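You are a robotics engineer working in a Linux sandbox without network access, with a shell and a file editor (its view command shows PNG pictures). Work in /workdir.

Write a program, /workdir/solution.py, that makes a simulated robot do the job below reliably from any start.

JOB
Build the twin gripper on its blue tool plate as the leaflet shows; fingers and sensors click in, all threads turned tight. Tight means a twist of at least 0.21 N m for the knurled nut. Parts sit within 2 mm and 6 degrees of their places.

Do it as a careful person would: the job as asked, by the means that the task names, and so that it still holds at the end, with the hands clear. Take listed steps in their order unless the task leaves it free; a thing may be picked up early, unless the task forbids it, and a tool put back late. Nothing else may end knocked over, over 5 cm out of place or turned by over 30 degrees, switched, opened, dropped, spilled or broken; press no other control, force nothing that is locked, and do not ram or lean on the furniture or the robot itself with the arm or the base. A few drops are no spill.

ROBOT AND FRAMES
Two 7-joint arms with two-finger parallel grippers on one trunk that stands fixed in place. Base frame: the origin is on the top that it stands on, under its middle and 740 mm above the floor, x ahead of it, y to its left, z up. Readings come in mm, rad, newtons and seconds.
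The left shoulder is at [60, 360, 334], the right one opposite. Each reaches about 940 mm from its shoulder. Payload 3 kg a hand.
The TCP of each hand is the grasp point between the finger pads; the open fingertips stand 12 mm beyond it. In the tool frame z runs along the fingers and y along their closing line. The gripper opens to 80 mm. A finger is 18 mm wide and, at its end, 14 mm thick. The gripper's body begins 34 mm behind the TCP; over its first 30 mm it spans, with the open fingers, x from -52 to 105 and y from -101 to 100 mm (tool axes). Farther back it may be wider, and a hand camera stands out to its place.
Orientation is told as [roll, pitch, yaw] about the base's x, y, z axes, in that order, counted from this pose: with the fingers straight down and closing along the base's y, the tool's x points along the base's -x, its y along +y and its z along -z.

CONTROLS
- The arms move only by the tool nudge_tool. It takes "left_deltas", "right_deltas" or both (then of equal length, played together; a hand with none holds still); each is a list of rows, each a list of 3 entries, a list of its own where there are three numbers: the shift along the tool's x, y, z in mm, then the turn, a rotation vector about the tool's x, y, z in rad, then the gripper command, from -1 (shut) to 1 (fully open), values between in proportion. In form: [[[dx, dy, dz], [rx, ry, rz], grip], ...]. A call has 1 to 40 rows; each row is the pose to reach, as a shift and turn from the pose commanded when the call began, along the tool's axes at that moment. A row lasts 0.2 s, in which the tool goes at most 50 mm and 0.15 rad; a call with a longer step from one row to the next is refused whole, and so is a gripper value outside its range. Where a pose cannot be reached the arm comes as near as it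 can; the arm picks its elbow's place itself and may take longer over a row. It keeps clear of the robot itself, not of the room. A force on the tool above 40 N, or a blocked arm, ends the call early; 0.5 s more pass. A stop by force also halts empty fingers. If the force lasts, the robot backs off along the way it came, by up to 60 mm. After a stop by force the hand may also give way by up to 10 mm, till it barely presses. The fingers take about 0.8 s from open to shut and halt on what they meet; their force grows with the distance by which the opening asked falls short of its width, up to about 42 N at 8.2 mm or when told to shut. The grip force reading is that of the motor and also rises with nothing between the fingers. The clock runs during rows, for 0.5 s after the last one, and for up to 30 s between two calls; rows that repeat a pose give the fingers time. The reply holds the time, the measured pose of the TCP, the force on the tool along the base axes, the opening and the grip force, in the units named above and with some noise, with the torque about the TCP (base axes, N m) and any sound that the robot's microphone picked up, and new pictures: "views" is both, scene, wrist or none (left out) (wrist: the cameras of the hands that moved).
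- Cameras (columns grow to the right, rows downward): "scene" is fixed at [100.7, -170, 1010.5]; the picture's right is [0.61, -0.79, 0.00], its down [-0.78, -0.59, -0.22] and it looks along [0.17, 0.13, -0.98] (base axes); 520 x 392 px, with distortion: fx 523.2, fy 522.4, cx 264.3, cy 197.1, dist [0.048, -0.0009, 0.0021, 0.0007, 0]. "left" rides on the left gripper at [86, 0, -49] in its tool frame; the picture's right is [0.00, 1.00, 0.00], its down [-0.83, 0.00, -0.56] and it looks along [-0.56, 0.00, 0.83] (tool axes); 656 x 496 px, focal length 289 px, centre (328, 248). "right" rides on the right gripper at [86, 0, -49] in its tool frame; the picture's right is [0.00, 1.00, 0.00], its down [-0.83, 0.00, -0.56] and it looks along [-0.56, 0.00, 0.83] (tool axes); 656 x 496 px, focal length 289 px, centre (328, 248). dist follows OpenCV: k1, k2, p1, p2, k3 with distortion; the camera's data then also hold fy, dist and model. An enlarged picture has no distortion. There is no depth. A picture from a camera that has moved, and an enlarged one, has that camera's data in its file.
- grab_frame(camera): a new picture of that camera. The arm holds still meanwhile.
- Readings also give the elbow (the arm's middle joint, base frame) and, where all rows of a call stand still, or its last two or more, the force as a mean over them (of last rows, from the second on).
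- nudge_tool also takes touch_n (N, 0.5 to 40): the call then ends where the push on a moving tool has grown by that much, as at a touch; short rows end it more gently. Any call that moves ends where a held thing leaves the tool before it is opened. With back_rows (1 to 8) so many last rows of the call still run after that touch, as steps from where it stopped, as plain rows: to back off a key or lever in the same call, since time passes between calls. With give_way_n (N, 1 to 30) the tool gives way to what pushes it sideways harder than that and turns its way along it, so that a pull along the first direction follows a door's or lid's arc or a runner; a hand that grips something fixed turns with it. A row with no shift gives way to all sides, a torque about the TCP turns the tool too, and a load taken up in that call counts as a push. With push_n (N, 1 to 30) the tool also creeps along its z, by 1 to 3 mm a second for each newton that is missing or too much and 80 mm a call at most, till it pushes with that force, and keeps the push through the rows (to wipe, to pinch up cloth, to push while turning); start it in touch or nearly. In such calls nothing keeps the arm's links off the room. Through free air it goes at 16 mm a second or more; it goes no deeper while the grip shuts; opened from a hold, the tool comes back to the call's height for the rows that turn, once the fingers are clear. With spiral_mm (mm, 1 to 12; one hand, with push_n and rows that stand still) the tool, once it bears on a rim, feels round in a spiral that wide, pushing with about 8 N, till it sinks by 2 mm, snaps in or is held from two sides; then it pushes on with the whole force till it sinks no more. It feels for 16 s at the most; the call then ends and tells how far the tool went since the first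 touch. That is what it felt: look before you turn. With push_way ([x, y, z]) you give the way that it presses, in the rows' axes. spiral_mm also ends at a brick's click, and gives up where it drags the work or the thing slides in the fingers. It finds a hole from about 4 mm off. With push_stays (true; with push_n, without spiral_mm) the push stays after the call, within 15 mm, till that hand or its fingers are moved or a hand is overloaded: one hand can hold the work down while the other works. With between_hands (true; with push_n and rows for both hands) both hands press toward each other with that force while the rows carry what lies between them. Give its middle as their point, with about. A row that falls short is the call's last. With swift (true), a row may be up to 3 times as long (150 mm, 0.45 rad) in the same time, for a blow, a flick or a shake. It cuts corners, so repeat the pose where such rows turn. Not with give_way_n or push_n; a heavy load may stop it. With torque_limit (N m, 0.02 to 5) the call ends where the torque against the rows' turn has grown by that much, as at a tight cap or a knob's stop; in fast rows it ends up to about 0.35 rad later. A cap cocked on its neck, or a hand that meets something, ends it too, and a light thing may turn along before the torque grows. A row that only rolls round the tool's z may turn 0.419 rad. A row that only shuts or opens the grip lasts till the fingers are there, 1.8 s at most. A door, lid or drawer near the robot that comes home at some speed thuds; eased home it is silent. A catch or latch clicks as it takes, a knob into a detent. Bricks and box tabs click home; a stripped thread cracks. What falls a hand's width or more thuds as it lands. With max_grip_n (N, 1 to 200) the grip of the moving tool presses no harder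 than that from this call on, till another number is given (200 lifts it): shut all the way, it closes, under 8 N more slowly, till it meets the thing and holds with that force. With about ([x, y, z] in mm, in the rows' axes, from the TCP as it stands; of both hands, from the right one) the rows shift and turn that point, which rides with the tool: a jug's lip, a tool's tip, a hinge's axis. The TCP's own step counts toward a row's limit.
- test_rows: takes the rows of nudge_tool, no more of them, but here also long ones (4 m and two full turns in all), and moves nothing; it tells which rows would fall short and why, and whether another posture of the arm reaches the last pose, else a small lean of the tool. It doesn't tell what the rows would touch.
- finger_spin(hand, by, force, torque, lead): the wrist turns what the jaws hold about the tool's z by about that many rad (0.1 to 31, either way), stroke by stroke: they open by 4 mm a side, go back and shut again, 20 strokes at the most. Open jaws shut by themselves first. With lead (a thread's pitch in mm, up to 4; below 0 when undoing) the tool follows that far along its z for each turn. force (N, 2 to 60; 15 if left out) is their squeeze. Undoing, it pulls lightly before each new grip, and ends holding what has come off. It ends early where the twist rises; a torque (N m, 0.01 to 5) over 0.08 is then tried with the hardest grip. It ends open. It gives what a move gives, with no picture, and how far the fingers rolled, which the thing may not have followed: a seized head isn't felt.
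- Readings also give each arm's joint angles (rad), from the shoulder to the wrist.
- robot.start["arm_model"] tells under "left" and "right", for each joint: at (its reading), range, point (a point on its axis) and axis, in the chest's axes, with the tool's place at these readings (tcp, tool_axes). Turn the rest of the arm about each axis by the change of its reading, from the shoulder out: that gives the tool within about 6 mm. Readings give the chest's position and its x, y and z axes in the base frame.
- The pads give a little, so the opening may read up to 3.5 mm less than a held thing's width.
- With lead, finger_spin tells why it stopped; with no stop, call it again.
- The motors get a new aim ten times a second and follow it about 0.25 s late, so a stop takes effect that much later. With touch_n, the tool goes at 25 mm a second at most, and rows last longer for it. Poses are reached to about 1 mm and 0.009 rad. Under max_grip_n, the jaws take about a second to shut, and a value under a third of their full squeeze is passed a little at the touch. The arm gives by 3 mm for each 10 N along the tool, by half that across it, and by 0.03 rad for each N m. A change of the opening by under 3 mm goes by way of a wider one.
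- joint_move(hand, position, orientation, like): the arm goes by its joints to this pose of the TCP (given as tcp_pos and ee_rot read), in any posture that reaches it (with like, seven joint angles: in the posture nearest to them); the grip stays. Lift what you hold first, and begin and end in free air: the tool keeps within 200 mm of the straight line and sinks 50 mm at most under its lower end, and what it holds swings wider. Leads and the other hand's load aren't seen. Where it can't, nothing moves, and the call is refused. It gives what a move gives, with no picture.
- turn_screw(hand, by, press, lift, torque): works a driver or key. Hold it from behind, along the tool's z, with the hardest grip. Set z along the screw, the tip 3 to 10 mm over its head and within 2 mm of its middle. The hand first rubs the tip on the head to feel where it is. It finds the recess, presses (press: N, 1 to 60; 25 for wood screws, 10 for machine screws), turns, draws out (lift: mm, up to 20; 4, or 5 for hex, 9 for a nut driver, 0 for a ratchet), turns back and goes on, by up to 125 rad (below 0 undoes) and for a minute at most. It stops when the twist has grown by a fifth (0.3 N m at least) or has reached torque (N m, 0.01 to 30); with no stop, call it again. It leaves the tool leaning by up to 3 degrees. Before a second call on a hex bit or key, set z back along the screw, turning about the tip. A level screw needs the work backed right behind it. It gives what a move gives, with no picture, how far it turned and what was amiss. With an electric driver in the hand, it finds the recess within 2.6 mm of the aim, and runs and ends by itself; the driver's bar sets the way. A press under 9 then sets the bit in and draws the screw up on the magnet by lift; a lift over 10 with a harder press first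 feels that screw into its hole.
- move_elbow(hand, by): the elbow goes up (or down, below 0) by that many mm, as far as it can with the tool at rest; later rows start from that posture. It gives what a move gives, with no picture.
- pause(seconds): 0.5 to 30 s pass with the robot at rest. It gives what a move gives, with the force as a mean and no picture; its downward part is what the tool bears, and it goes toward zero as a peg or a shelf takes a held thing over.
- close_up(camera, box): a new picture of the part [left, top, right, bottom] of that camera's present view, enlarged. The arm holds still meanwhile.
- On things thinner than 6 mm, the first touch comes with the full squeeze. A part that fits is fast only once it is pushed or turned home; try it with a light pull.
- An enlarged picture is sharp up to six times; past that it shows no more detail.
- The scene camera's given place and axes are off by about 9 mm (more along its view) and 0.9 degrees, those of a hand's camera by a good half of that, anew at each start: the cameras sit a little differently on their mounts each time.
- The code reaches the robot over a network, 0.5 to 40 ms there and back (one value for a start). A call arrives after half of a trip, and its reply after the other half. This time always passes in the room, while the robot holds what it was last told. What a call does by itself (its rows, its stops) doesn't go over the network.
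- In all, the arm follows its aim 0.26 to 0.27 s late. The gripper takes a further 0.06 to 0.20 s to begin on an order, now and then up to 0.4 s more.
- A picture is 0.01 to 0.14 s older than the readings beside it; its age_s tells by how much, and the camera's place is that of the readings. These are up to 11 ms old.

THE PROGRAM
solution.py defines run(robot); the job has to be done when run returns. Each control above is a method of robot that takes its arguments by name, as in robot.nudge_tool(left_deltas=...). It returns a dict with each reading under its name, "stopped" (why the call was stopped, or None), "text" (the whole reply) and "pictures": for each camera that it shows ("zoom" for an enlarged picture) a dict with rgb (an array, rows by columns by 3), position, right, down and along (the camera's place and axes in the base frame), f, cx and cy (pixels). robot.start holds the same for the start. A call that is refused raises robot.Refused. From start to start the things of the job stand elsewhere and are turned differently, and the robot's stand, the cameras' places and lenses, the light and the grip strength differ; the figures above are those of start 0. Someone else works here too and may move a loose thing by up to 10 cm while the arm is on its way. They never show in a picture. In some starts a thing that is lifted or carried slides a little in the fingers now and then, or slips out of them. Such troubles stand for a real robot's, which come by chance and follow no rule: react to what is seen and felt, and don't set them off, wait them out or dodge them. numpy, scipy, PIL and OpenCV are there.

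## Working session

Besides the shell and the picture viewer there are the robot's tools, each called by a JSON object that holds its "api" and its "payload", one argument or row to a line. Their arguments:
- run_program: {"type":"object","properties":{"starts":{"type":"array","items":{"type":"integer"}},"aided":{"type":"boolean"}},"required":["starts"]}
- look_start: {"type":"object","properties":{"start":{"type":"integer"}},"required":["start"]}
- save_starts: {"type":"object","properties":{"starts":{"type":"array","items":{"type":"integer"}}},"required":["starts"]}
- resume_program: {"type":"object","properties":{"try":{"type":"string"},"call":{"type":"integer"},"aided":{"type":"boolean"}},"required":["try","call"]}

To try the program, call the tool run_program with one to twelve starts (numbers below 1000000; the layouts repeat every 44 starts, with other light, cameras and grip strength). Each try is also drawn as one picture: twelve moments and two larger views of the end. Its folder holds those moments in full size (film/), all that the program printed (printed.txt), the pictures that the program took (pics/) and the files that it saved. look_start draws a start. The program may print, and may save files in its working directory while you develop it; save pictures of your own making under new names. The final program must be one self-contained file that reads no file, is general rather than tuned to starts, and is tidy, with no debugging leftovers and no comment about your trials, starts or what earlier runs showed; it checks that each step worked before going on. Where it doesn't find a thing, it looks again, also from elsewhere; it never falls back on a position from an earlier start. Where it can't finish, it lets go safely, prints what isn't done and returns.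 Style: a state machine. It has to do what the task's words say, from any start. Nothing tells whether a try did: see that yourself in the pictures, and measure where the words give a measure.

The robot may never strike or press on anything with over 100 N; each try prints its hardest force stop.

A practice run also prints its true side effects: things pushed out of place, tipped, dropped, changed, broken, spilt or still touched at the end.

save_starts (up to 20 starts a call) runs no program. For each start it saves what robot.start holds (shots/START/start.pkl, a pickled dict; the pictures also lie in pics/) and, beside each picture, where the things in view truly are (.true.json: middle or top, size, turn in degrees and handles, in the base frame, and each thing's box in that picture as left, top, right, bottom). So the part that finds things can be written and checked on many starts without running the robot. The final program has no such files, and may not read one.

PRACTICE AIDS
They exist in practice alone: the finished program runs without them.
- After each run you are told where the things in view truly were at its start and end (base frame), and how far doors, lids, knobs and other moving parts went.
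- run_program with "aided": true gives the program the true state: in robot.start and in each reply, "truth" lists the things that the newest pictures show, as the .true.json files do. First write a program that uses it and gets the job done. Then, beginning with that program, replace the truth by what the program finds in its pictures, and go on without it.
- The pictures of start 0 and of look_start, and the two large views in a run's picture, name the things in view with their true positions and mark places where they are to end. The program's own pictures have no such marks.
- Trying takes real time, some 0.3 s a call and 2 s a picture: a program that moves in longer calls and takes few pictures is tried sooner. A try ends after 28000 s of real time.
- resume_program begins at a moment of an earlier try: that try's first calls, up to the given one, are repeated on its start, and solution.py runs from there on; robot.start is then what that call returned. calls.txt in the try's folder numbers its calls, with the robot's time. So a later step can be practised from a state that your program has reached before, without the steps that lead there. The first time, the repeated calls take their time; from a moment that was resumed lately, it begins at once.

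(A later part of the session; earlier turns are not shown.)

```bash
cd /workdir && ls && wc -l src/*.py && cat build.py dev_record.py
```

```text
build.py
dev_record.py
pics
runs
shots
solution.py
src
start0
tmp
   72 src/a_head.py
  210 src/b_shapes.py
  128 src/c_vision.py
  166 src/d_space.py
  182 src/e_arm.py
  758 total
import sys,glob
# usage: build.py [extra files...]  -> solution.py
s=''.join(open(f).read() for f in sorted(glob.glob('/workdir/src/*.py'))+sys.argv[1:])
open('/workdir/solution.py','w').write(s); compile(s,'solution.py','exec'); print(len(s.split('\n')),'lines')


# ---------------------------------------------------------------- development only
import pickle, time, traceback
np.set_printoptions(suppress=True, precision=2, linewidth=200)


class Recorder:
    def __init__(self, robot):
        self.robot, self.start, self.Refused, self.log = robot, robot.start, robot.Refused, []
        self.last = dict(robot.start)
        self.log.append(('start', {}, self.pack(robot.start), ''))
        self.tag = ''

    def pack(self, reply):
        out = dict(reply)
        out['pictures'] = {k: {**p, 'rgb': cv2.imencode('.png', p['rgb'])[1].tobytes()} for k, p in (reply.get('pictures') or {}).items()}
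        return out

    def __getattr__(self, name):
        def call(**kw):
            try:
                reply = getattr(self.robot, name)(**kw)
            except self.Refused as x:
                self.log.append((name, kw, str(x), self.tag))
                raise
            self.log.append((name, kw, self.pack(reply), self.tag))
            self.last.update(reply)
            return reply
        return call

    def save(self):
        pickle.dump(self.log, open('log.pkl', 'wb'))
```

```bash
cd /workdir && cat src/a_head.py src/b_shapes.py
```

```text
"""Builds the twin gripper on its tool plate.

The hand cameras survey the mat and are calibrated on the plate. A state machine then fetches
one part after the other, fits it by sight and touch, and checks it before it goes on.
Lengths are in mm, angles in rad, and a pose is a 4 x 4 matrix in the base frame.
"""
import functools
import itertools
from dataclasses import dataclass, field

import cv2
import numpy as np
from scipy import ndimage
from scipy.spatial.transform import Rotation


# ---------------------------------------------------------------- poses

X, Y, Z = np.eye(3)
DOWN = np.diag([-1.0, 1.0, -1.0, 1.0])  # the tool with its fingers straight down


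def shift(x=0.0, y=0.0, z=0.0):
    pose = np.eye(4)
    pose[:3, 3] = x, y, z
    return pose


def turn(vector):
    pose = np.eye(4)
    pose[:3, :3] = Rotation.from_rotvec(vector).as_matrix()
    return pose


def twist(six):
    """The pose made of a shift and a rotation vector."""
    return shift(*six[:3]) @ turn(six[3:])


def untwist(pose):
    return np.r_[pose[:3, 3], Rotation.from_matrix(pose[:3, :3]).as_rotvec()]


def inverse(pose):
    return np.linalg.inv(pose)


def carry(pose, points):
    """Points given in a frame, in the frame that holds its pose (or each of its poses)."""
    return np.asarray(points) @ np.swapaxes(pose[..., :3, :3], -1, -2) + pose[..., None, :3, 3]


def unit(vectors):
    return vectors / np.maximum(np.linalg.norm(vectors, axis=-1, keepdims=True), 1e-9)


def distance(a, b):
    """How far two poses are apart, seen from above."""
    return float(np.linalg.norm(a[:2, 3] - b[:2, 3]))


def spread(low, high, step):
    """Evenly spaced values from low to high, at most a step apart."""
    return np.linspace(low, high, int(np.ceil(abs(high - low) / step)) + 1)


def circle(count):
    return np.arange(count) * 2 * np.pi / count


class Trouble(Exception):
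    """A step did not go as planned."""


# ---------------------------------------------------------------- shapes

def line(a, b, step):
    """Samples of a straight edge: rows of a point and the edge's direction there."""
    a, b = np.asarray(a, float), np.asarray(b, float)
    count = max(1, round(np.linalg.norm(b - a) / step))
    points = a + (b - a) * ((np.arange(count) + 0.5) / count)[:, None]
    return np.hstack([points, np.tile(unit(b - a), (count, 1))])


def ring(x, y, z, radius, step):
    angle = circle(max(10, round(2 * np.pi * radius / step)))
    cos, sin, flat = np.cos(angle), np.sin(angle), np.zeros_like(angle)
    return np.c_[x + radius * cos, y + radius * sin, z + flat, -sin, cos, flat]


def across_slab(start, way, low, high):
    """Between which shares of its way a ray is within the bounds."""
    way = np.where(abs(way) < 1e-9, 1e-9, way)
    a, b = (low - start) / way, (high - start) / way
    return np.minimum(a, b), np.maximum(a, b)


class Box:
    """A block; one without thickness is a mark on a face."""

    def __init__(self, a, b, paint=None):
        self.low, self.high = np.minimum(a, b).astype(float), np.maximum(a, b).astype(float)
        self.paint = paint
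        self.flat = (self.high - self.low).min() == 0
        self.corners = np.array(list(itertools.product(*zip(self.low, self.high))))

    def holds(self, points, margin=0.0):
        return ((points >= self.low - margin) & (points <= self.high + margin)).all(-1)

    def blocks(self, points, eye):
        enter, leave = across_slab(points, eye - points, self.low + 0.2, self.high - 0.2)
        return np.maximum(enter.max(-1), 0) < np.minimum(leave.min(-1), 1)

    def skin(self, step):
        """Points on the faces, with their normals."""
        faces = []
        for axis, (level, sign) in itertools.product(range(3), ((self.low, -1), (self.high, 1))):
            lines = [spread(low, high, step) for low, high in zip(self.low, self.high)]
            lines[axis] = level[axis:axis + 1]
            face = np.stack(np.meshgrid(*lines), -1).reshape(-1, 3)
            faces.append(np.hstack([face, np.tile(sign * np.eye(3)[axis], (len(face), 1))]))
        return np.vstack(faces)

    def inner(self, depth):
        """The same shape with its faces' borders left out by so much."""
        depth = np.minimum(depth, (self.high - self.low) / 2)
        return Box(self.low + depth, self.high - depth), depth

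    def edges(self, step):
        corners = np.unique(self.corners, axis=0)
        return np.vstack([line(a, b, step) for a, b in itertools.combinations(corners, 2)
                          if np.count_nonzero(a - b) == 1])

    def outline(self, eye, step):
        return np.zeros((0, 6))


class Rod:
    """An upright cylinder with chamfered ends; one without height is a round mark."""

    def __init__(self, radius, bottom, top, paint=None, at=(0, 0), chamfer=0.0):
        self.radius, self.bottom, self.top, self.chamfer = radius, bottom, top, chamfer
        self.at, self.paint, self.flat = np.array(at, float), paint, bottom == top

    def holds(self, points, margin=0.0):
        return ((np.linalg.norm(points[..., :2] - self.at, axis=-1) <= self.radius + margin)
                & (points[..., 2] >= self.bottom - margin) & (points[..., 2] <= self.top + margin))

    def blocks(self, points, eye):
        way = eye - points
        enter, leave = across_slab(points[:, 2], way[:, 2], self.bottom + 0.2, self.top - 0.2)
        enter, leave = np.maximum(enter, 0), np.minimum(leave, 1)
        offset, way = points[:, :2] - self.at, way[:, :2]
        nearest = np.clip(-(offset * way).sum(1) / ((way ** 2).sum(1) + 1e-9), enter, leave)
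        return (enter < leave) & (np.linalg.norm(offset + nearest[:, None] * way, axis=1) < self.radius - 0.2)

    def skin(self, step):
        faces = []
        for z in spread(self.bottom, self.top, step):
            rim = ring(*self.at, z, self.radius, step)
            faces.append(np.hstack([rim[:, :3], np.cross(rim[:, 3:], Z)]))
        for (z, sign), radius in itertools.product(((self.bottom, -1), (self.top, 1)),
                                                   spread(0, self.radius, step)[1:]):
            rim = ring(*self.at, z, radius, step)
            faces.append(np.hstack([rim[:, :3], np.tile(sign * Z, (len(rim), 1))]))
        return np.vstack(faces)

    def inner(self, depth):
        depth = np.array([depth, depth, min(depth, (self.top - self.bottom) / 2)])
        return Rod(self.radius - depth[0], self.bottom + depth[2], self.top - depth[2], at=self.at), depth

    def edges(self, step):
        return np.vstack([ring(*self.at, z, self.radius, step)
                          for z in {self.bottom + self.chamfer, self.top - self.chamfer}])

    def outline(self, eye, step):
        """The two lines along which the side turns away from the eye."""
        offset = eye[:2] - self.at
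        if self.flat or np.linalg.norm(offset) < 3 * self.radius:
            return np.zeros((0, 6))
        angles = np.arctan2(offset[1], offset[0]) + np.arccos(self.radius / np.linalg.norm(offset)) * np.r_[-1, 1]
        feet = self.at + self.radius * np.c_[np.cos(angles), np.sin(angles)]
        return np.vstack([line((*foot, self.bottom + 1), (*foot, self.top - 1), step) for foot in feet])


PAINTS = ('mat', 'grey', 'dark', 'blue', 'green', 'orange', 'yellow', 'brass')


class Kind:
    """The shape of one sort of thing, with the samples by which pictures are matched to it."""

    def __init__(self, name, shapes, rests=(np.eye(4),), step=2.0, rounded=False):
        self.name, self.shapes, self.step, self.rounded = name, shapes, step, rounded
        self.solids = [shape for shape in shapes if not shape.flat]
        self.points = np.vstack([solid.skin(1.9)[:, :3] for solid in self.solids])
        self.coarse = np.vstack([solid.skin(9)[:, :3] for solid in self.solids])
        self.middle = (self.points.min(0) + self.points.max(0)) / 2
        self.radius = np.linalg.norm(self.points - self.middle, axis=1).max()
        self.rests = [self.on_table(rest) for rest in rests]
        self.edges = np.vstack([self.creases(shape) for shape in shapes])
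        self.patches = np.vstack([self.painted(shape) for shape in shapes if shape.paint])

    def on_table(self, pose):
        """The pose with the thing's middle over the origin and its lowest point at zero."""
        x, y, _ = carry(pose, [self.middle])[0]
        return shift(-x, -y, -carry(pose, self.points)[:, 2].min()) @ pose

    def holds(self, points, margin=0.0):
        return np.any([solid.holds(points, margin) for solid in self.solids], axis=0)

    def blocks(self, points, eye):
        return np.any([solid.blocks(points, eye) for solid in self.solids], axis=0)

    def creases(self, shape):
        """A shape's edges, less those where it runs flush into another one."""
        edges = shape.edges(self.step)
        if shape.flat or isinstance(shape, Rod):
            return edges
        first = np.roll(edges[:, 3:], 1, axis=1)
        second = np.roll(first, 1, axis=1)
        filled = sum(self.holds(edges[:, :3] + 0.2 * (a * first + b * second)).astype(int)
                     for a, b in itertools.product((-1, 1), repeat=2))
        return edges[filled % 2 == 1]

    def painted(self, shape):
        """Rows of a point on the open surface, its normal and the number of its paint."""
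        inner, depth = shape.inner(1.3)
        skin = inner.skin(1.5 * self.step)
        skin[:, :3] += skin[:, 3:] * depth
        keep = ~self.holds(skin[:, :3] + 0.5 * skin[:, 3:])
        if shape.flat:
            keep &= self.holds(skin[:, :3] - 0.5 * skin[:, 3:]) & (abs(skin[:, 3:]) @ depth == 0)
        else:
            for mark in self.shapes:
                keep &= ~(mark.flat & mark.holds(skin[:, :3], 1.0))
        return np.c_[skin[keep], np.full(keep.sum(), PAINTS.index(shape.paint))]

    def visible_edges(self, eye):
        edges = np.vstack([self.edges] + [solid.outline(eye, self.step) for solid in self.solids])
        rays = unit(eye - edges[:, :3])
        return edges[~self.blocks(edges[:, :3] + 1.2 * rays, eye) & (abs((rays * edges[:, 3:]).sum(1)) < 0.95)]

    def visible_patches(self, eye):
        facing = (unit(eye - self.patches[:, :3]) * self.patches[:, 3:6]).sum(1)
        patches, facing = self.patches[facing > 0.25], facing[facing > 0.25]
        seen = ~self.blocks(patches[:, :3], eye)
        return patches[seen], facing[seen]


def finger(name, paint, side):
    """A finger whose blade stands on the given side (in x) of its base."""
    shapes = [Box((-4.5, -4.5, 0), (4.5, 4.5, 9), 'grey'), Box((-8, -8, 9), (8, 8, 21), paint),
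              Box((0, -8, 21), (8 * side, 8, 53), paint)]
    rests = [np.eye(4), turn(np.pi / 2 * X), turn(-np.pi / 2 * X), turn(side * np.pi / 2 * Y),
             turn(-side * (np.pi / 2 + 0.245) * Y), turn(np.pi * X)]
    return Kind(name, shapes, rests)


SIDES = (-1, 1)
PLATE = Kind('tool plate', [
    Box((-90, -60, 0), (90, 60, 12), 'blue'), Box((-25, -53, 12), (25, -39, 12), 'grey'),
    *[Rod(4, 12, 27, at=(52 * side, -42), chamfer=1.0) for side in SIDES],
    *[Rod(radius, 12, 12, at=(52 * side, y)) for side in SIDES for radius, y in ((7, 12), (5, 47))]], step=4.0)
BUSH = Kind('centring bush', [
    Rod(6, 0, 19, 'brass', chamfer=1.0), Rod(3, 19, 19, 'dark'), Rod(3, 0, 0, 'dark')],
    [np.eye(4), turn(np.pi / 2 * X)], step=1.5, rounded=True)
BODY = Kind('gripper body', [
    Box((-23, -14, 0), (23, 14, 46), 'grey'), Box((-14, -68, 0), (14, -14, 8), 'grey'),
    *[Box((2.5 * side, -11, 46), (22.5 * side, 11, 58), 'grey') for side in SIDES],
    *[Box((7.2 * side, -5.3, 58), (17.8 * side, 5.3, 58), 'dark') for side in SIDES],
    Box((-23, -14, 18), (23, -14, 28), 'dark'), Rod(4.6, 8, 8, at=(0, -54))],
    [np.eye(4), turn(np.pi / 2 * Y), turn(-np.pi / 2 * Y), turn(-np.pi / 2 * X), turn(np.pi * X),
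     turn(0.72 * X)], step=3.0)
NUT = Kind('knurled nut', [
    Rod(14, 5.7, 16, 'grey', chamfer=0.6), Rod(9, 0, 5.7, 'grey'), Rod(4.3, 16, 16), Rod(4.3, 0, 0)],
    [np.eye(4), turn(np.pi * X), turn(np.pi / 2 * X)], rounded=True)
SENSOR = Kind('sleeve sensor', [
    Rod(4, 0, 8.2, 'grey', chamfer=0.6), Rod(8.4, 8.2, 12.4, 'grey'), Rod(6, 12.4, 32.3, 'grey'),
    Rod(7, 32.3, 58, 'yellow', chamfer=0.4)],
    [np.eye(4), turn(1.6 * X), turn(np.pi * X)], rounded=True)
VEE = finger('vee finger', 'green', 1)
FLAT = finger('flat finger', 'orange', -1)
```

```bash
cd /workdir && cat src/c_vision.py src/d_space.py src/e_arm.py
```

```text
# ---------------------------------------------------------------- pictures

PICTURE = np.array([656.0, 496.0])
FOCAL = 289.0
CAMERA = shift(86, 0, -49) @ turn(-0.595 * Y) @ turn(np.pi / 2 * Z)  # in the tool frame


def edge_field(image, floor):
    """Per pixel the clear edge that runs there, as cos and sin of twice its normal's angle."""
    dx, dy = (cv2.Sobel(image, cv2.CV_32F, *order, scale=1 / 8) for order in ((1, 0), (0, 1)))
    xx, yy, xy = (cv2.GaussianBlur((a * b).sum(2), (0, 0), 0.6) for a, b in ((dx, dx), (dy, dy), (dx, dy)))
    return np.dstack([xx - yy, 2 * xy]) / (xx + yy + floor ** 2)[..., None]


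def sample(image, pixels):
    """An image's values at an array of pixels; zero outside of it."""
    flat = pixels.reshape(-1, 2).astype(np.float32)
    padded = np.resize(flat, (len(flat) // 1000 + 1, 1000, 2))
    values = cv2.remap(image, padded, None, cv2.INTER_LINEAR)
    return values.reshape(-1, *image.shape[2:])[:len(flat)].reshape(pixels.shape[:-1] + image.shape[2:])


class View:
    """One picture of a hand camera."""

    def __init__(self, picture, arm):
        self.arm, self.tool, self.opening = arm, arm.pose, arm.width
        self.rgb = picture['rgb']
        self.focal, self.centre = picture['f'], np.array([picture['cx'], picture['cy']]) - 0.5
        self.reported = shift(*picture['position'])
        axes = np.array([picture['right'], picture['down'], picture['along']]).T
        self.reported[:3, :3] = Rotation.from_matrix(axes).as_matrix()

    @property
    def pose(self):
        return self.reported @ self.arm.mount

    @property
    def eye(self):
        return self.pose[:3, 3]

    def project(self, points):
        seen = carry(inverse(self.pose), points)
        return seen[..., :2] / np.maximum(seen[..., 2:], 1) * self.focal + self.centre

    def scale(self, point):
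        """Pixels per mm at a point."""
        return self.focal / max((point - self.eye) @ self.pose[:3, 2], 1)

    def tone(self):
        return cv2.GaussianBlur(np.sqrt(self.rgb.astype(np.float32)), (0, 0), 0.6)

    def free(self):
        """One where the picture is not covered by the hand's own fingers."""
        mask = np.ones(self.rgb.shape[:2], np.uint8)
        for box in finger_boxes(self.opening):
            corners = box.corners + 1.5 * np.sign(box.corners - box.corners.mean(0))
            hull = cv2.convexHull(self.project(carry(self.tool, corners)).round().astype(np.int32))
            cv2.fillConvexPoly(mask, hull, 0)
        return cv2.erode(mask, np.ones((5, 5), np.uint8), borderValue=0)

    def sees(self, points, others=()):
        """Which points show in the picture, with other things standing in the way."""
        seen = sample(self.free, self.project(points)) > 0
        for other in others:
            if seen.any():
                to_other = inverse(other.pose)
                seen[seen] = ~other.kind.blocks(carry(to_other, points[seen]), carry(to_other, [self.eye])[0])
        return seen

    def edges_of(self, kind, pose, others=()):
        """The edge samples of a thing that show in this picture, in its own frame."""
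        edges = kind.visible_edges(carry(inverse(pose), [self.eye])[0])
        points = carry(pose, edges[:, :3])
        return edges[self.sees(points + 1.2 * unit(self.eye - points), others)]

    def find_edges(self, points, directions, reach):
        """For each edge sample a plane through the eye and the picture's nearest edge, and a weight."""
        normals = unit(np.cross(points - self.eye, directions))
        pixel = 1 / self.scale(points.mean(0))
        reach = max(reach, 1.3 * pixel)
        step = max(0.5 * pixel, reach / 12)
        offsets = np.arange(-np.ceil(reach / step) - 2, np.ceil(reach / step) + 3) * step
        grid = points[:, None] + normals[:, None] * offsets[:, None]
        profile = np.mean([sample(self.tone, self.project(grid + along * directions[:, None]))
                           for along in (-0.6, 0, 0.6)], axis=0)
        slope = np.linalg.norm(profile[:, 2:] - profile[:, :-2], axis=2)
        before, here, after = slope[:, :-2], slope[:, 1:-1], slope[:, 2:]
        offsets = offsets[2:-2]
        appeal = np.where((here >= before) & (here > after), np.sqrt(here), 0) * np.exp(-(offsets / reach) ** 2)
        best = np.arange(len(points)), appeal.argmax(1)
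        bend = np.maximum(2 * here[best] - before[best] - after[best], 1e-6)
        offset = offsets[best[1]] + step * np.clip((after[best] - before[best]) / bend / 2, -0.5, 0.5)
        weight = (appeal[best] > 0) * here[best] ** 2 / (here[best] ** 2 + 0.5 ** 2)
        return unit(np.cross(points + normals * offset[:, None] - self.eye, directions)), weight


def fit(kind, views, model, spreads, reaches, others=()):
    """The numbers for which model(numbers, view), a pose, lays a thing's edges on the pictures'."""
    spreads = np.asarray(spreads, float)
    numbers = np.zeros(len(spreads))
    for reach in reaches:
        found = []
        for view in views:
            pose = model(numbers, view)
            edges = view.edges_of(kind, pose, others)
            if len(edges) > 5:
                points = carry(pose, edges[:, :3])
                normals, weights = view.find_edges(points, edges[:, 3:] @ pose[:3, :3].T, reach)
                slopes = [((carry(model(numbers + 1e-3 * change, view), edges[:, :3]) - points) * normals).sum(1)
                          for change in np.diag(spreads)]
                noise = np.full(len(points), np.hypot(0.15, 0.4 / view.scale(points.mean(0))))
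                found.append(np.c_[((points - view.eye) * normals).sum(1), weights, noise, 1e3 * np.array(slopes).T])
        if not found:
            break
        found = np.vstack(found)
        (misses, weights, noise), slopes = found[:, :3].T, found[:, 3:]
        step = np.zeros(len(spreads))
        for _ in range(5):
            trust = weights / noise ** 2 / (1 + ((misses + slopes @ step) / np.maximum(noise, reach / 4)) ** 2) / 6
            step = -np.linalg.solve(slopes.T @ (slopes * trust[:, None]) + np.eye(len(spreads)),
                                    slopes.T @ (misses * trust) + numbers / spreads)
        numbers = numbers + step * spreads
    return numbers


# ---------------------------------------------------------------- the robot's shape and its room

HAND = [Box((-21, -104, -111), (21, 104, -35)),     # palm
        Box((-53, -18, -82), (-21, 18, -45)),       # connector
        Box((78, -14, -82), (112, 14, -49)),        # camera
        Box((21, -10, -100), (85, 10, -68)),        # its bracket
        Box((-44, -44, -160), (44, 90, -108))]      # flange
HAND_POINTS = np.vstack([box.skin(13)[:, :3] for box in HAND])
FINGERTIP = 12.5  # how far the fingers reach beyond the TCP
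BALL = np.array([[0, 0, -1]] + [[np.cos(a) * r, np.sin(a) * r, z]
                                for r, z in ((1, 0), (0.7, -0.7)) for a in circle(8)])


def finger_boxes(opening):
    layers = ((9, 0, 15, -5, FINGERTIP), (10, 7, 21, -12, -5), (10, 9, 26.5, -36, -12))
    return [Box((-half, side * (opening / 2 + inner), top), (half, side * (opening / 2 + outer), tip))
            for side in (-1, 1) for half, inner, outer, top, tip in layers]


def hand_points(opening):
    return np.vstack([box.skin(6)[:, :3] for box in finger_boxes(opening)] + [HAND_POINTS])


class Relief:
    """The height of whatever stands at each place of the table."""
    CELL = 2.0
    CORNER = np.array([-340.0, -1100.0])
    SIZE = (600, 1100)
    MARGINS = (2, 4, 8, 14, 24)
    NOTHING, WALL = -100.0, 2000.0

    def __init__(self, heights=None):
        self.heights = np.full(self.SIZE, self.NOTHING, np.float32) if heights is None else heights.copy()
        self.widened = {}

    @classmethod
    def cells(cls, points):
        index = np.rint((points[..., :2] - cls.CORNER) / cls.CELL).astype(int)
        return np.clip(index[..., 0], 0, cls.SIZE[0] - 1), np.clip(index[..., 1], 0, cls.SIZE[1] - 1)

    @classmethod
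    def places(cls):
        return np.indices(cls.SIZE) * cls.CELL + cls.CORNER[:, None, None]

    @classmethod
    def of_room(cls):
        """The fixtures round the robot: walls, the shelf behind the right arm, the camera mast."""
        relief = cls()
        x, y = cls.places()
        relief.heights[np.hypot(x, y) < 54] = 42
        relief.heights[(abs(y) < 30) & (x > -30) & (x < 73)] = 102
        relief.heights[(abs(y) < 22) & (x < 24)] = cls.WALL
        relief.heights[(x > 700) | (x < -300) | (abs(y) > 980) | ((x < 0) & (y < -490))] = cls.WALL
        return relief

    def add(self, points):
        np.maximum.at(self.heights, self.cells(points), points[:, 2])
        self.widened = {}
        return self

    def height(self, points, margin):
        if margin not in self.widened:
            reach = int(np.ceil(margin / self.CELL))
            disc = np.hypot(*(np.indices((2 * reach + 1,) * 2) - reach)) <= reach + 0.3
            self.widened[margin] = cv2.dilate(self.heights, disc.astype(np.uint8))
        return self.widened[margin][self.cells(points)]

    def clearance(self, points, margins=MARGINS):
        """The room that each set of points has; zero or less where it touches something."""
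        return np.max([np.minimum((points[..., 2] - self.height(points, margin)).min(-1), margin)
                       for margin in margins], axis=0)


class Kinematics:
    """Joint angles to poses and back, for many poses at once."""
    SWIVELS = (0.0, 0.6, -0.6)  # the choices for the third joint, which sets the elbow's place
    RADII = np.array([72, 64, 62, 58, 58, 64, 64, 64, 60, 60, 60, 58, 52, 52, 56, 56, 56, 56, 50.0])
    TRUNK = 6  # so many of the balls above belong to the arm's foot and shoulder

    def __init__(self, start, side):
        model = start['arm_model'][side]
        chest = shift(*start['chest position'])
        chest[:3, :3] = np.array(start['chest axes']).T
        tool = shift(*model['tcp'])
        tool[:3, :3] = np.array(model['tool_axes']).T
        self.tool = chest @ tool
        self.zero = np.array(model['at'])
        self.low, self.high = np.array(model['range']).T
        self.points = carry(chest, model['point'])
        self.axes = unit(np.array(model['axis']) @ chest[:3, :3].T)
        self.sense = np.sign(self.axes[0, 2])
        self.shoulder = self.points[0]

    def forward(self, joints):
        """The tool's poses, and a point and the direction of each joint's axis."""
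        frame = np.tile(np.eye(4), (len(joints), 1, 1))
        points, axes = [], []
        for point, axis, angle in zip(self.points, self.axes, (joints - self.zero).T):
            points.append(frame[:, :3, :3] @ point + frame[:, :3, 3])
            axes.append(frame[:, :3, :3] @ axis)
            frame[:, :3, :3] = frame[:, :3, :3] @ Rotation.from_rotvec(angle[:, None] * axis).as_matrix()
            frame[:, :3, 3] = points[-1] - frame[:, :3, :3] @ point
        return frame @ self.tool, np.stack(points, 1), np.stack(axes, 1)

    def solve(self, poses, seeds):
        """Joint angles near the seeds that keep their swivel, and whether they reach the poses."""
        joints = np.array(seeds, float)
        miss = np.ones(len(joints))
        for _ in range(24):
            todo = np.flatnonzero(miss > 3e-4)
            if not len(todo):
                break
            tool, points, axes = self.forward(joints[todo])
            spin = Rotation.from_matrix(poses[todo, :3, :3] @ np.swapaxes(tool[:, :3, :3], 1, 2))
            error = np.hstack([(poses[todo, :3, 3] - tool[:, :3, 3]) / 300, spin.as_rotvec()])
            miss[todo] = np.linalg.norm(error, axis=1)
            slopes = np.concatenate([np.cross(axes, tool[:, None, :3, 3] - points) / 300, axes], 2)
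            slopes[:, 2] = 0
            normal = np.swapaxes(slopes, 1, 2) @ slopes + 1e-3 * np.eye(6)
            step = (slopes @ np.linalg.solve(normal, error[..., None]))[..., 0]
            step /= np.maximum(1, abs(step).max(1, keepdims=True) / 0.5)
            joints[todo] = np.clip(joints[todo] + step, self.low + 0.03, self.high - 0.03)
        return joints, miss < 2e-3

    def seeds(self, poses, swivel):
        """Rough joint angles for the poses, with the elbow up."""
        wrist = poses[:, :3, 3] - 210 * poses[:, :3, 2] - self.shoulder
        bearing = np.arctan2(wrist[:, 1], wrist[:, 0])
        yaw = np.arctan2(-poses[:, 1, 0] - poses[:, 0, 1], poses[:, 1, 1] - poses[:, 0, 0])
        outward = poses[:, 0, 2] * np.cos(bearing) + poses[:, 1, 2] * np.sin(bearing)
        middle = (self.low[6] + self.high[6]) / 2
        seeds = np.tile([0, 0, swivel, 2.3, 0, 0.85, 0], (len(poses), 1))
        seeds[:, 0] = self.sense * bearing - swivel
        seeds[:, 5] += np.maximum(np.arcsin(np.clip(outward, -1, 1)), -0.4)
        seeds[:, 6] = (self.sense * (bearing - yaw) - middle + np.pi) % (2 * np.pi) - np.pi + middle
        return seeds

    def slack(self, joints):
        """How far each posture is from a joint's end and from a stretched elbow or wrist."""
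        ends = np.minimum(joints - self.low, self.high - joints)
        ends[:, 3] = np.minimum(2 * ends[:, 3], joints[:, 3] - 0.7)
        return np.minimum(ends.min(1), joints[:, 5] + 0.1)

    def balls(self, joints):
        """The middles of balls that cover the arm, from its foot to its flange."""
        tool, points, axes = self.forward(joints)
        shoulder, top, elbow, wrist, head = (points[:, i] for i in (1, 2, 3, 4, 6))
        back = axes[:, 4] * np.sign(((elbow - wrist) * axes[:, 4]).sum(1, keepdims=True))
        return np.stack(
            [shoulder - drop * Z for drop in (310, 220, 130)]
            + [shoulder + side * 72 * axes[:, 1] for side in (-1, 1)]
            + [shoulder + share * (top - shoulder) for share in (0.25, 0.55, 0.85)]
            + [elbow + side * 52 * axes[:, 3] for side in (-1, 1)]
            + [wrist + length * back for length in (300, 210)]
            + [wrist + 110 * back + side * 60 * axes[:, 5] for side in (-1, 1)]
            + [wrist + side * 72 * axes[:, 5] for side in (-1, 1)]
            + [wrist, head, head + 60 * tool[:, :3, 2]], 1)


def gap_to_balls(points, radii, balls, ball_radii):
    """The least gap between each set of points (or balls) and its set of balls."""
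    square = ((points ** 2).sum(-1)[..., None] + (balls ** 2).sum(-1)[..., None, :]
              - 2 * points @ np.swapaxes(balls, -1, -2))
    return (np.sqrt(np.maximum(square, 0)) - np.reshape(radii, (-1, 1)) - ball_radii).min((-1, -2))


# ---------------------------------------------------------------- one arm

class Arm:
    """Moves one arm and keeps its readings."""
    PARKED = (1.05, -0.3, 0.0, 2.3, 0.0, 1.14, -0.8)

    def __init__(self, robot, side):
        self.robot, self.side = robot, side
        self.kinematics = Kinematics(robot.start, side)
        self.other = None
        self.dice = np.random.default_rng(0)
        self.mount = np.eye(4)      # the hand camera's true pose in its reported one
        self.load = np.zeros((0, 3))  # points of what the fingers hold, in the tool frame
        self.read(robot.start)
        self.aim = self.pose
        self.opening = self.width

    def read(self, reply):
        self.pose = (shift(*reply[f'{self.side}_tcp_pos'])
                     @ turn(Rotation.from_euler('xyz', reply[f'{self.side}_ee_rot']).as_rotvec()) @ DOWN)
        self.joints = np.array(reply[f'{self.side}_joint angles'])
        self.force = np.array(reply[f'{self.side}_force'])
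        self.moment = np.array(reply[f'{self.side}_moment'])
        self.width = reply[f'{self.side}_grip_width']
        self.squeeze = reply[f'{self.side}_grasp_force']
        self.stopped = reply['stopped']
        self.text = reply['text']

    # -- planning

    def room(self, joints, relief, opening, load=None):
        """The clearance of each posture from the table, the things on it and the robot itself."""
        own, radii, trunk = self.kinematics, Kinematics.RADII, Kinematics.TRUNK
        tool, balls = own.forward(joints)[0], own.balls(joints)
        hand = carry(tool, hand_points(opening))
        links = (balls[:, trunk:, None] + radii[trunk:, None, None] * BALL).reshape(len(joints), -1, 3)
        others = self.other.kinematics.balls(self.other.joints[None])[0]
        others = np.vstack([others, carry(self.other.pose, [(30, y, -60) for y in (-60, 0, 60)])])
        other_radii = np.r_[radii, 85, 85, 85]
        coarse = hand[:, ::5]
        gaps = [relief.clearance(hand), relief.clearance(links),
                10 * (hand[..., 2].min(1) - 1.0), hand[:, -len(HAND_POINTS):, 2].min(1) - 2,
                gap_to_balls(coarse, 0, others, other_radii) - 12,
                gap_to_balls(coarse, 0, balls[:, :trunk], radii[:trunk]) - 12,
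                gap_to_balls(balls[:, trunk:], radii[trunk:], others, other_radii) - 12]
        if load is not None and len(load):
            gaps.append(relief.clearance(carry(tool, load)))
        return np.min(gaps, axis=0)

    def postures(self, poses, relief, opening, rise=0.0):
        """For each pose its best posture, that posture after a rise, and their merit (-inf: none)."""
        poses = np.asarray(poses)
        best = np.zeros((2, len(poses), 7))
        merit = np.full(len(poses), -np.inf)
        for swivel in Kinematics.SWIVELS:
            todo = np.flatnonzero(merit < 0.8)
            low, reached = self.kinematics.solve(poses[todo], self.kinematics.seeds(poses[todo], swivel))
            todo, low = todo[reached], low[reached]
            high, reached = self.kinematics.solve(shift(z=rise) @ poses[todo], low)
            slack = np.minimum(self.kinematics.slack(low), self.kinematics.slack(high))
            usable = reached & (slack > 0.1)
            if not usable.any():
                continue
            todo, low, high, slack = todo[usable], low[usable], high[usable], slack[usable]
            room = self.room(low, relief, opening)
            if rise:
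                room = np.minimum(room, self.room(high, relief, opening))
            value = np.sqrt(np.clip(room / 20, 0, 1) * np.clip(slack / 0.45, 0, 1)) - 0.1 * abs(swivel)
            better = (room >= 2) & (value > merit[todo])
            merit[todo[better]] = value[better]
            best[:, todo[better]] = low[better], high[better]
        return best[0], best[1], merit

    def path_room(self, postures, relief):
        steps = [a + (b - a) * spread(0, 1, 0.04 / max(abs(b - a).max(), 0.04))[:, None]
                 for a, b in zip(postures, postures[1:])]
        return self.room(np.vstack(steps), relief, self.width, self.load)

    def routes(self, goal):
        """Ways to a posture, as lists of postures: straight on, ever higher, then by detours."""
        ends = np.array([self.joints, goal])
        poses = self.kinematics.forward(ends)[0]
        yield [goal]
        raised = [[], []]
        for height in (140, 190, 250, 330):
            poses[:, 2, 3] = np.maximum(poses[:, 2, 3], height)
            tops, reached = self.kinematics.solve(poses, ends)
            for i in np.flatnonzero(reached & (abs(tops - ends).max(1) > 0.03)):
                raised[i] = [tops[i]]
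                yield raised[0] + raised[1] + [goal]
        shares = self.dice.uniform(0.25, 0.75, (90, 1))
        vias = ends[0] + shares * (ends[1] - ends[0])
        vias[:, :4] += self.dice.normal(0, (0.2, 0.25, 0.4, 0.25), (90, 4))
        vias[:, 5] = np.pi - vias[:, 1] - vias[:, 3]
        heights = self.kinematics.forward(vias)[0][:, 2, 3]
        vias = vias[(self.kinematics.slack(vias) > 0.15) & (heights > 170) & (heights < 480)]
        for via in sorted(vias, key=lambda via: np.linalg.norm(via - ends, axis=1).sum())[:24]:
            yield [via, goal]
            if raised[0] or raised[1]:
                yield raised[0] + [via] + raised[1] + [goal]

    # -- moving

    def travel(self, goal, relief):
        """Goes to a posture by the first route that leaves enough room."""
        best, best_room = None, 0.0
        for route in self.routes(goal):
            room = self.path_room([self.joints] + route, relief)
            steps = np.arange(len(room))
            wanted = np.minimum(np.minimum(room[0] + 2 * steps, room[-1] + 2 * steps[::-1]), 14)
            share = np.min(np.where(room >= wanted - 0.5, 1, room / np.maximum(wanted, 1)))
            if share > best_room:
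                best, best_room = route, share
            if best_room >= 1:
                break
        if best is None:
            raise Trouble(f'no free way for the {self.side} arm')
        for joints in best:
            self.jump(joints)

    def jump(self, joints):
        pose = self.kinematics.forward(joints[None])[0][0]
        angles = Rotation.from_matrix((pose @ DOWN)[:3, :3]).as_euler('xyz')
        try:
            self.read(self.robot.joint_move(hand=self.side, position=pose[:3, 3].tolist(),
                                            orientation=angles.tolist(), like=joints.tolist()))
        except self.robot.Refused as refusal:
            raise Trouble(f'the {self.side} arm refused to move: {refusal}') from refusal
        self.aim = self.pose if self.stopped else pose
        if self.stopped:
            raise Trouble(self.stopped)

    def park(self, relief):
        parked = np.array(self.PARKED) * [-1, 1, 1, 1, 1, 1, 1]
        if abs(self.joints - parked)[[1, 3, 5]].max() > 0.1 or abs(self.joints - parked)[[0, 2]].sum() > 0.5:
            self.travel(parked, relief)

    def move(self, goal=None, opening=None, step=40.0, roll=0.14, rest=0, **options):
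        """Moves the tool in a straight line; tells whether it went all the way."""
        goal = self.aim if goal is None else goal
        self.opening = self.opening if opening is None else float(np.clip(opening, 0, 80))
        way = untwist(inverse(self.aim) @ goal)
        count = int(np.ceil(max(np.linalg.norm(way[:3]) / step, np.linalg.norm(way[3:]) / roll, 1e-6)))
        count = min(count, 40 - rest)
        shares = [(i + 1) / count for i in range(count)] + [1.0] * rest
        rows = [[(way[:3] * share).tolist(), (way[3:] * share).tolist(), self.opening / 40 - 1]
                for share in shares]
        self.read(self.robot.nudge_tool(**{f'{self.side}_deltas': rows}, **options))
        short = 'out of reach' in self.text
        if self.stopped and "row's line" in self.stopped and np.linalg.norm(way[:3]) > 0.1:
            gone = untwist(inverse(self.aim) @ self.pose)[:3]
            self.aim = self.aim @ twist(way * (gone @ way[:3]) / (way[:3] @ way[:3]))
        elif self.stopped or short or 'push_n' in options:
            self.aim = self.pose
        else:
            self.aim = goal
        return not self.stopped and not short

    def rise(self, height, **options):
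        return self.move(shift(z=height) @ self.aim, **options)

    def pause(self):
        self.read(self.robot.pause(seconds=0.5))

    # -- looking

    def camera(self, tool):
        return tool @ CAMERA @ self.mount

    def look(self, at=None, zoom=1.0):
        """A picture from the hand's camera, enlarged round a point if one is given."""
        if at is None:
            picture = self.robot.grab_frame(camera=self.side)['pictures'][self.side]
        else:
            seen = carry(inverse(self.camera(self.pose)), [at])[0]
            half = PICTURE / 2 / zoom
            middle = np.clip(PICTURE / 2 + FOCAL * seen[:2] / seen[2], half, PICTURE - half)
            box = np.r_[middle - half, middle + half].round().astype(int).tolist()
            picture = self.robot.close_up(camera=self.side, box=box)['pictures']['zoom']
        return View(picture, self)
```

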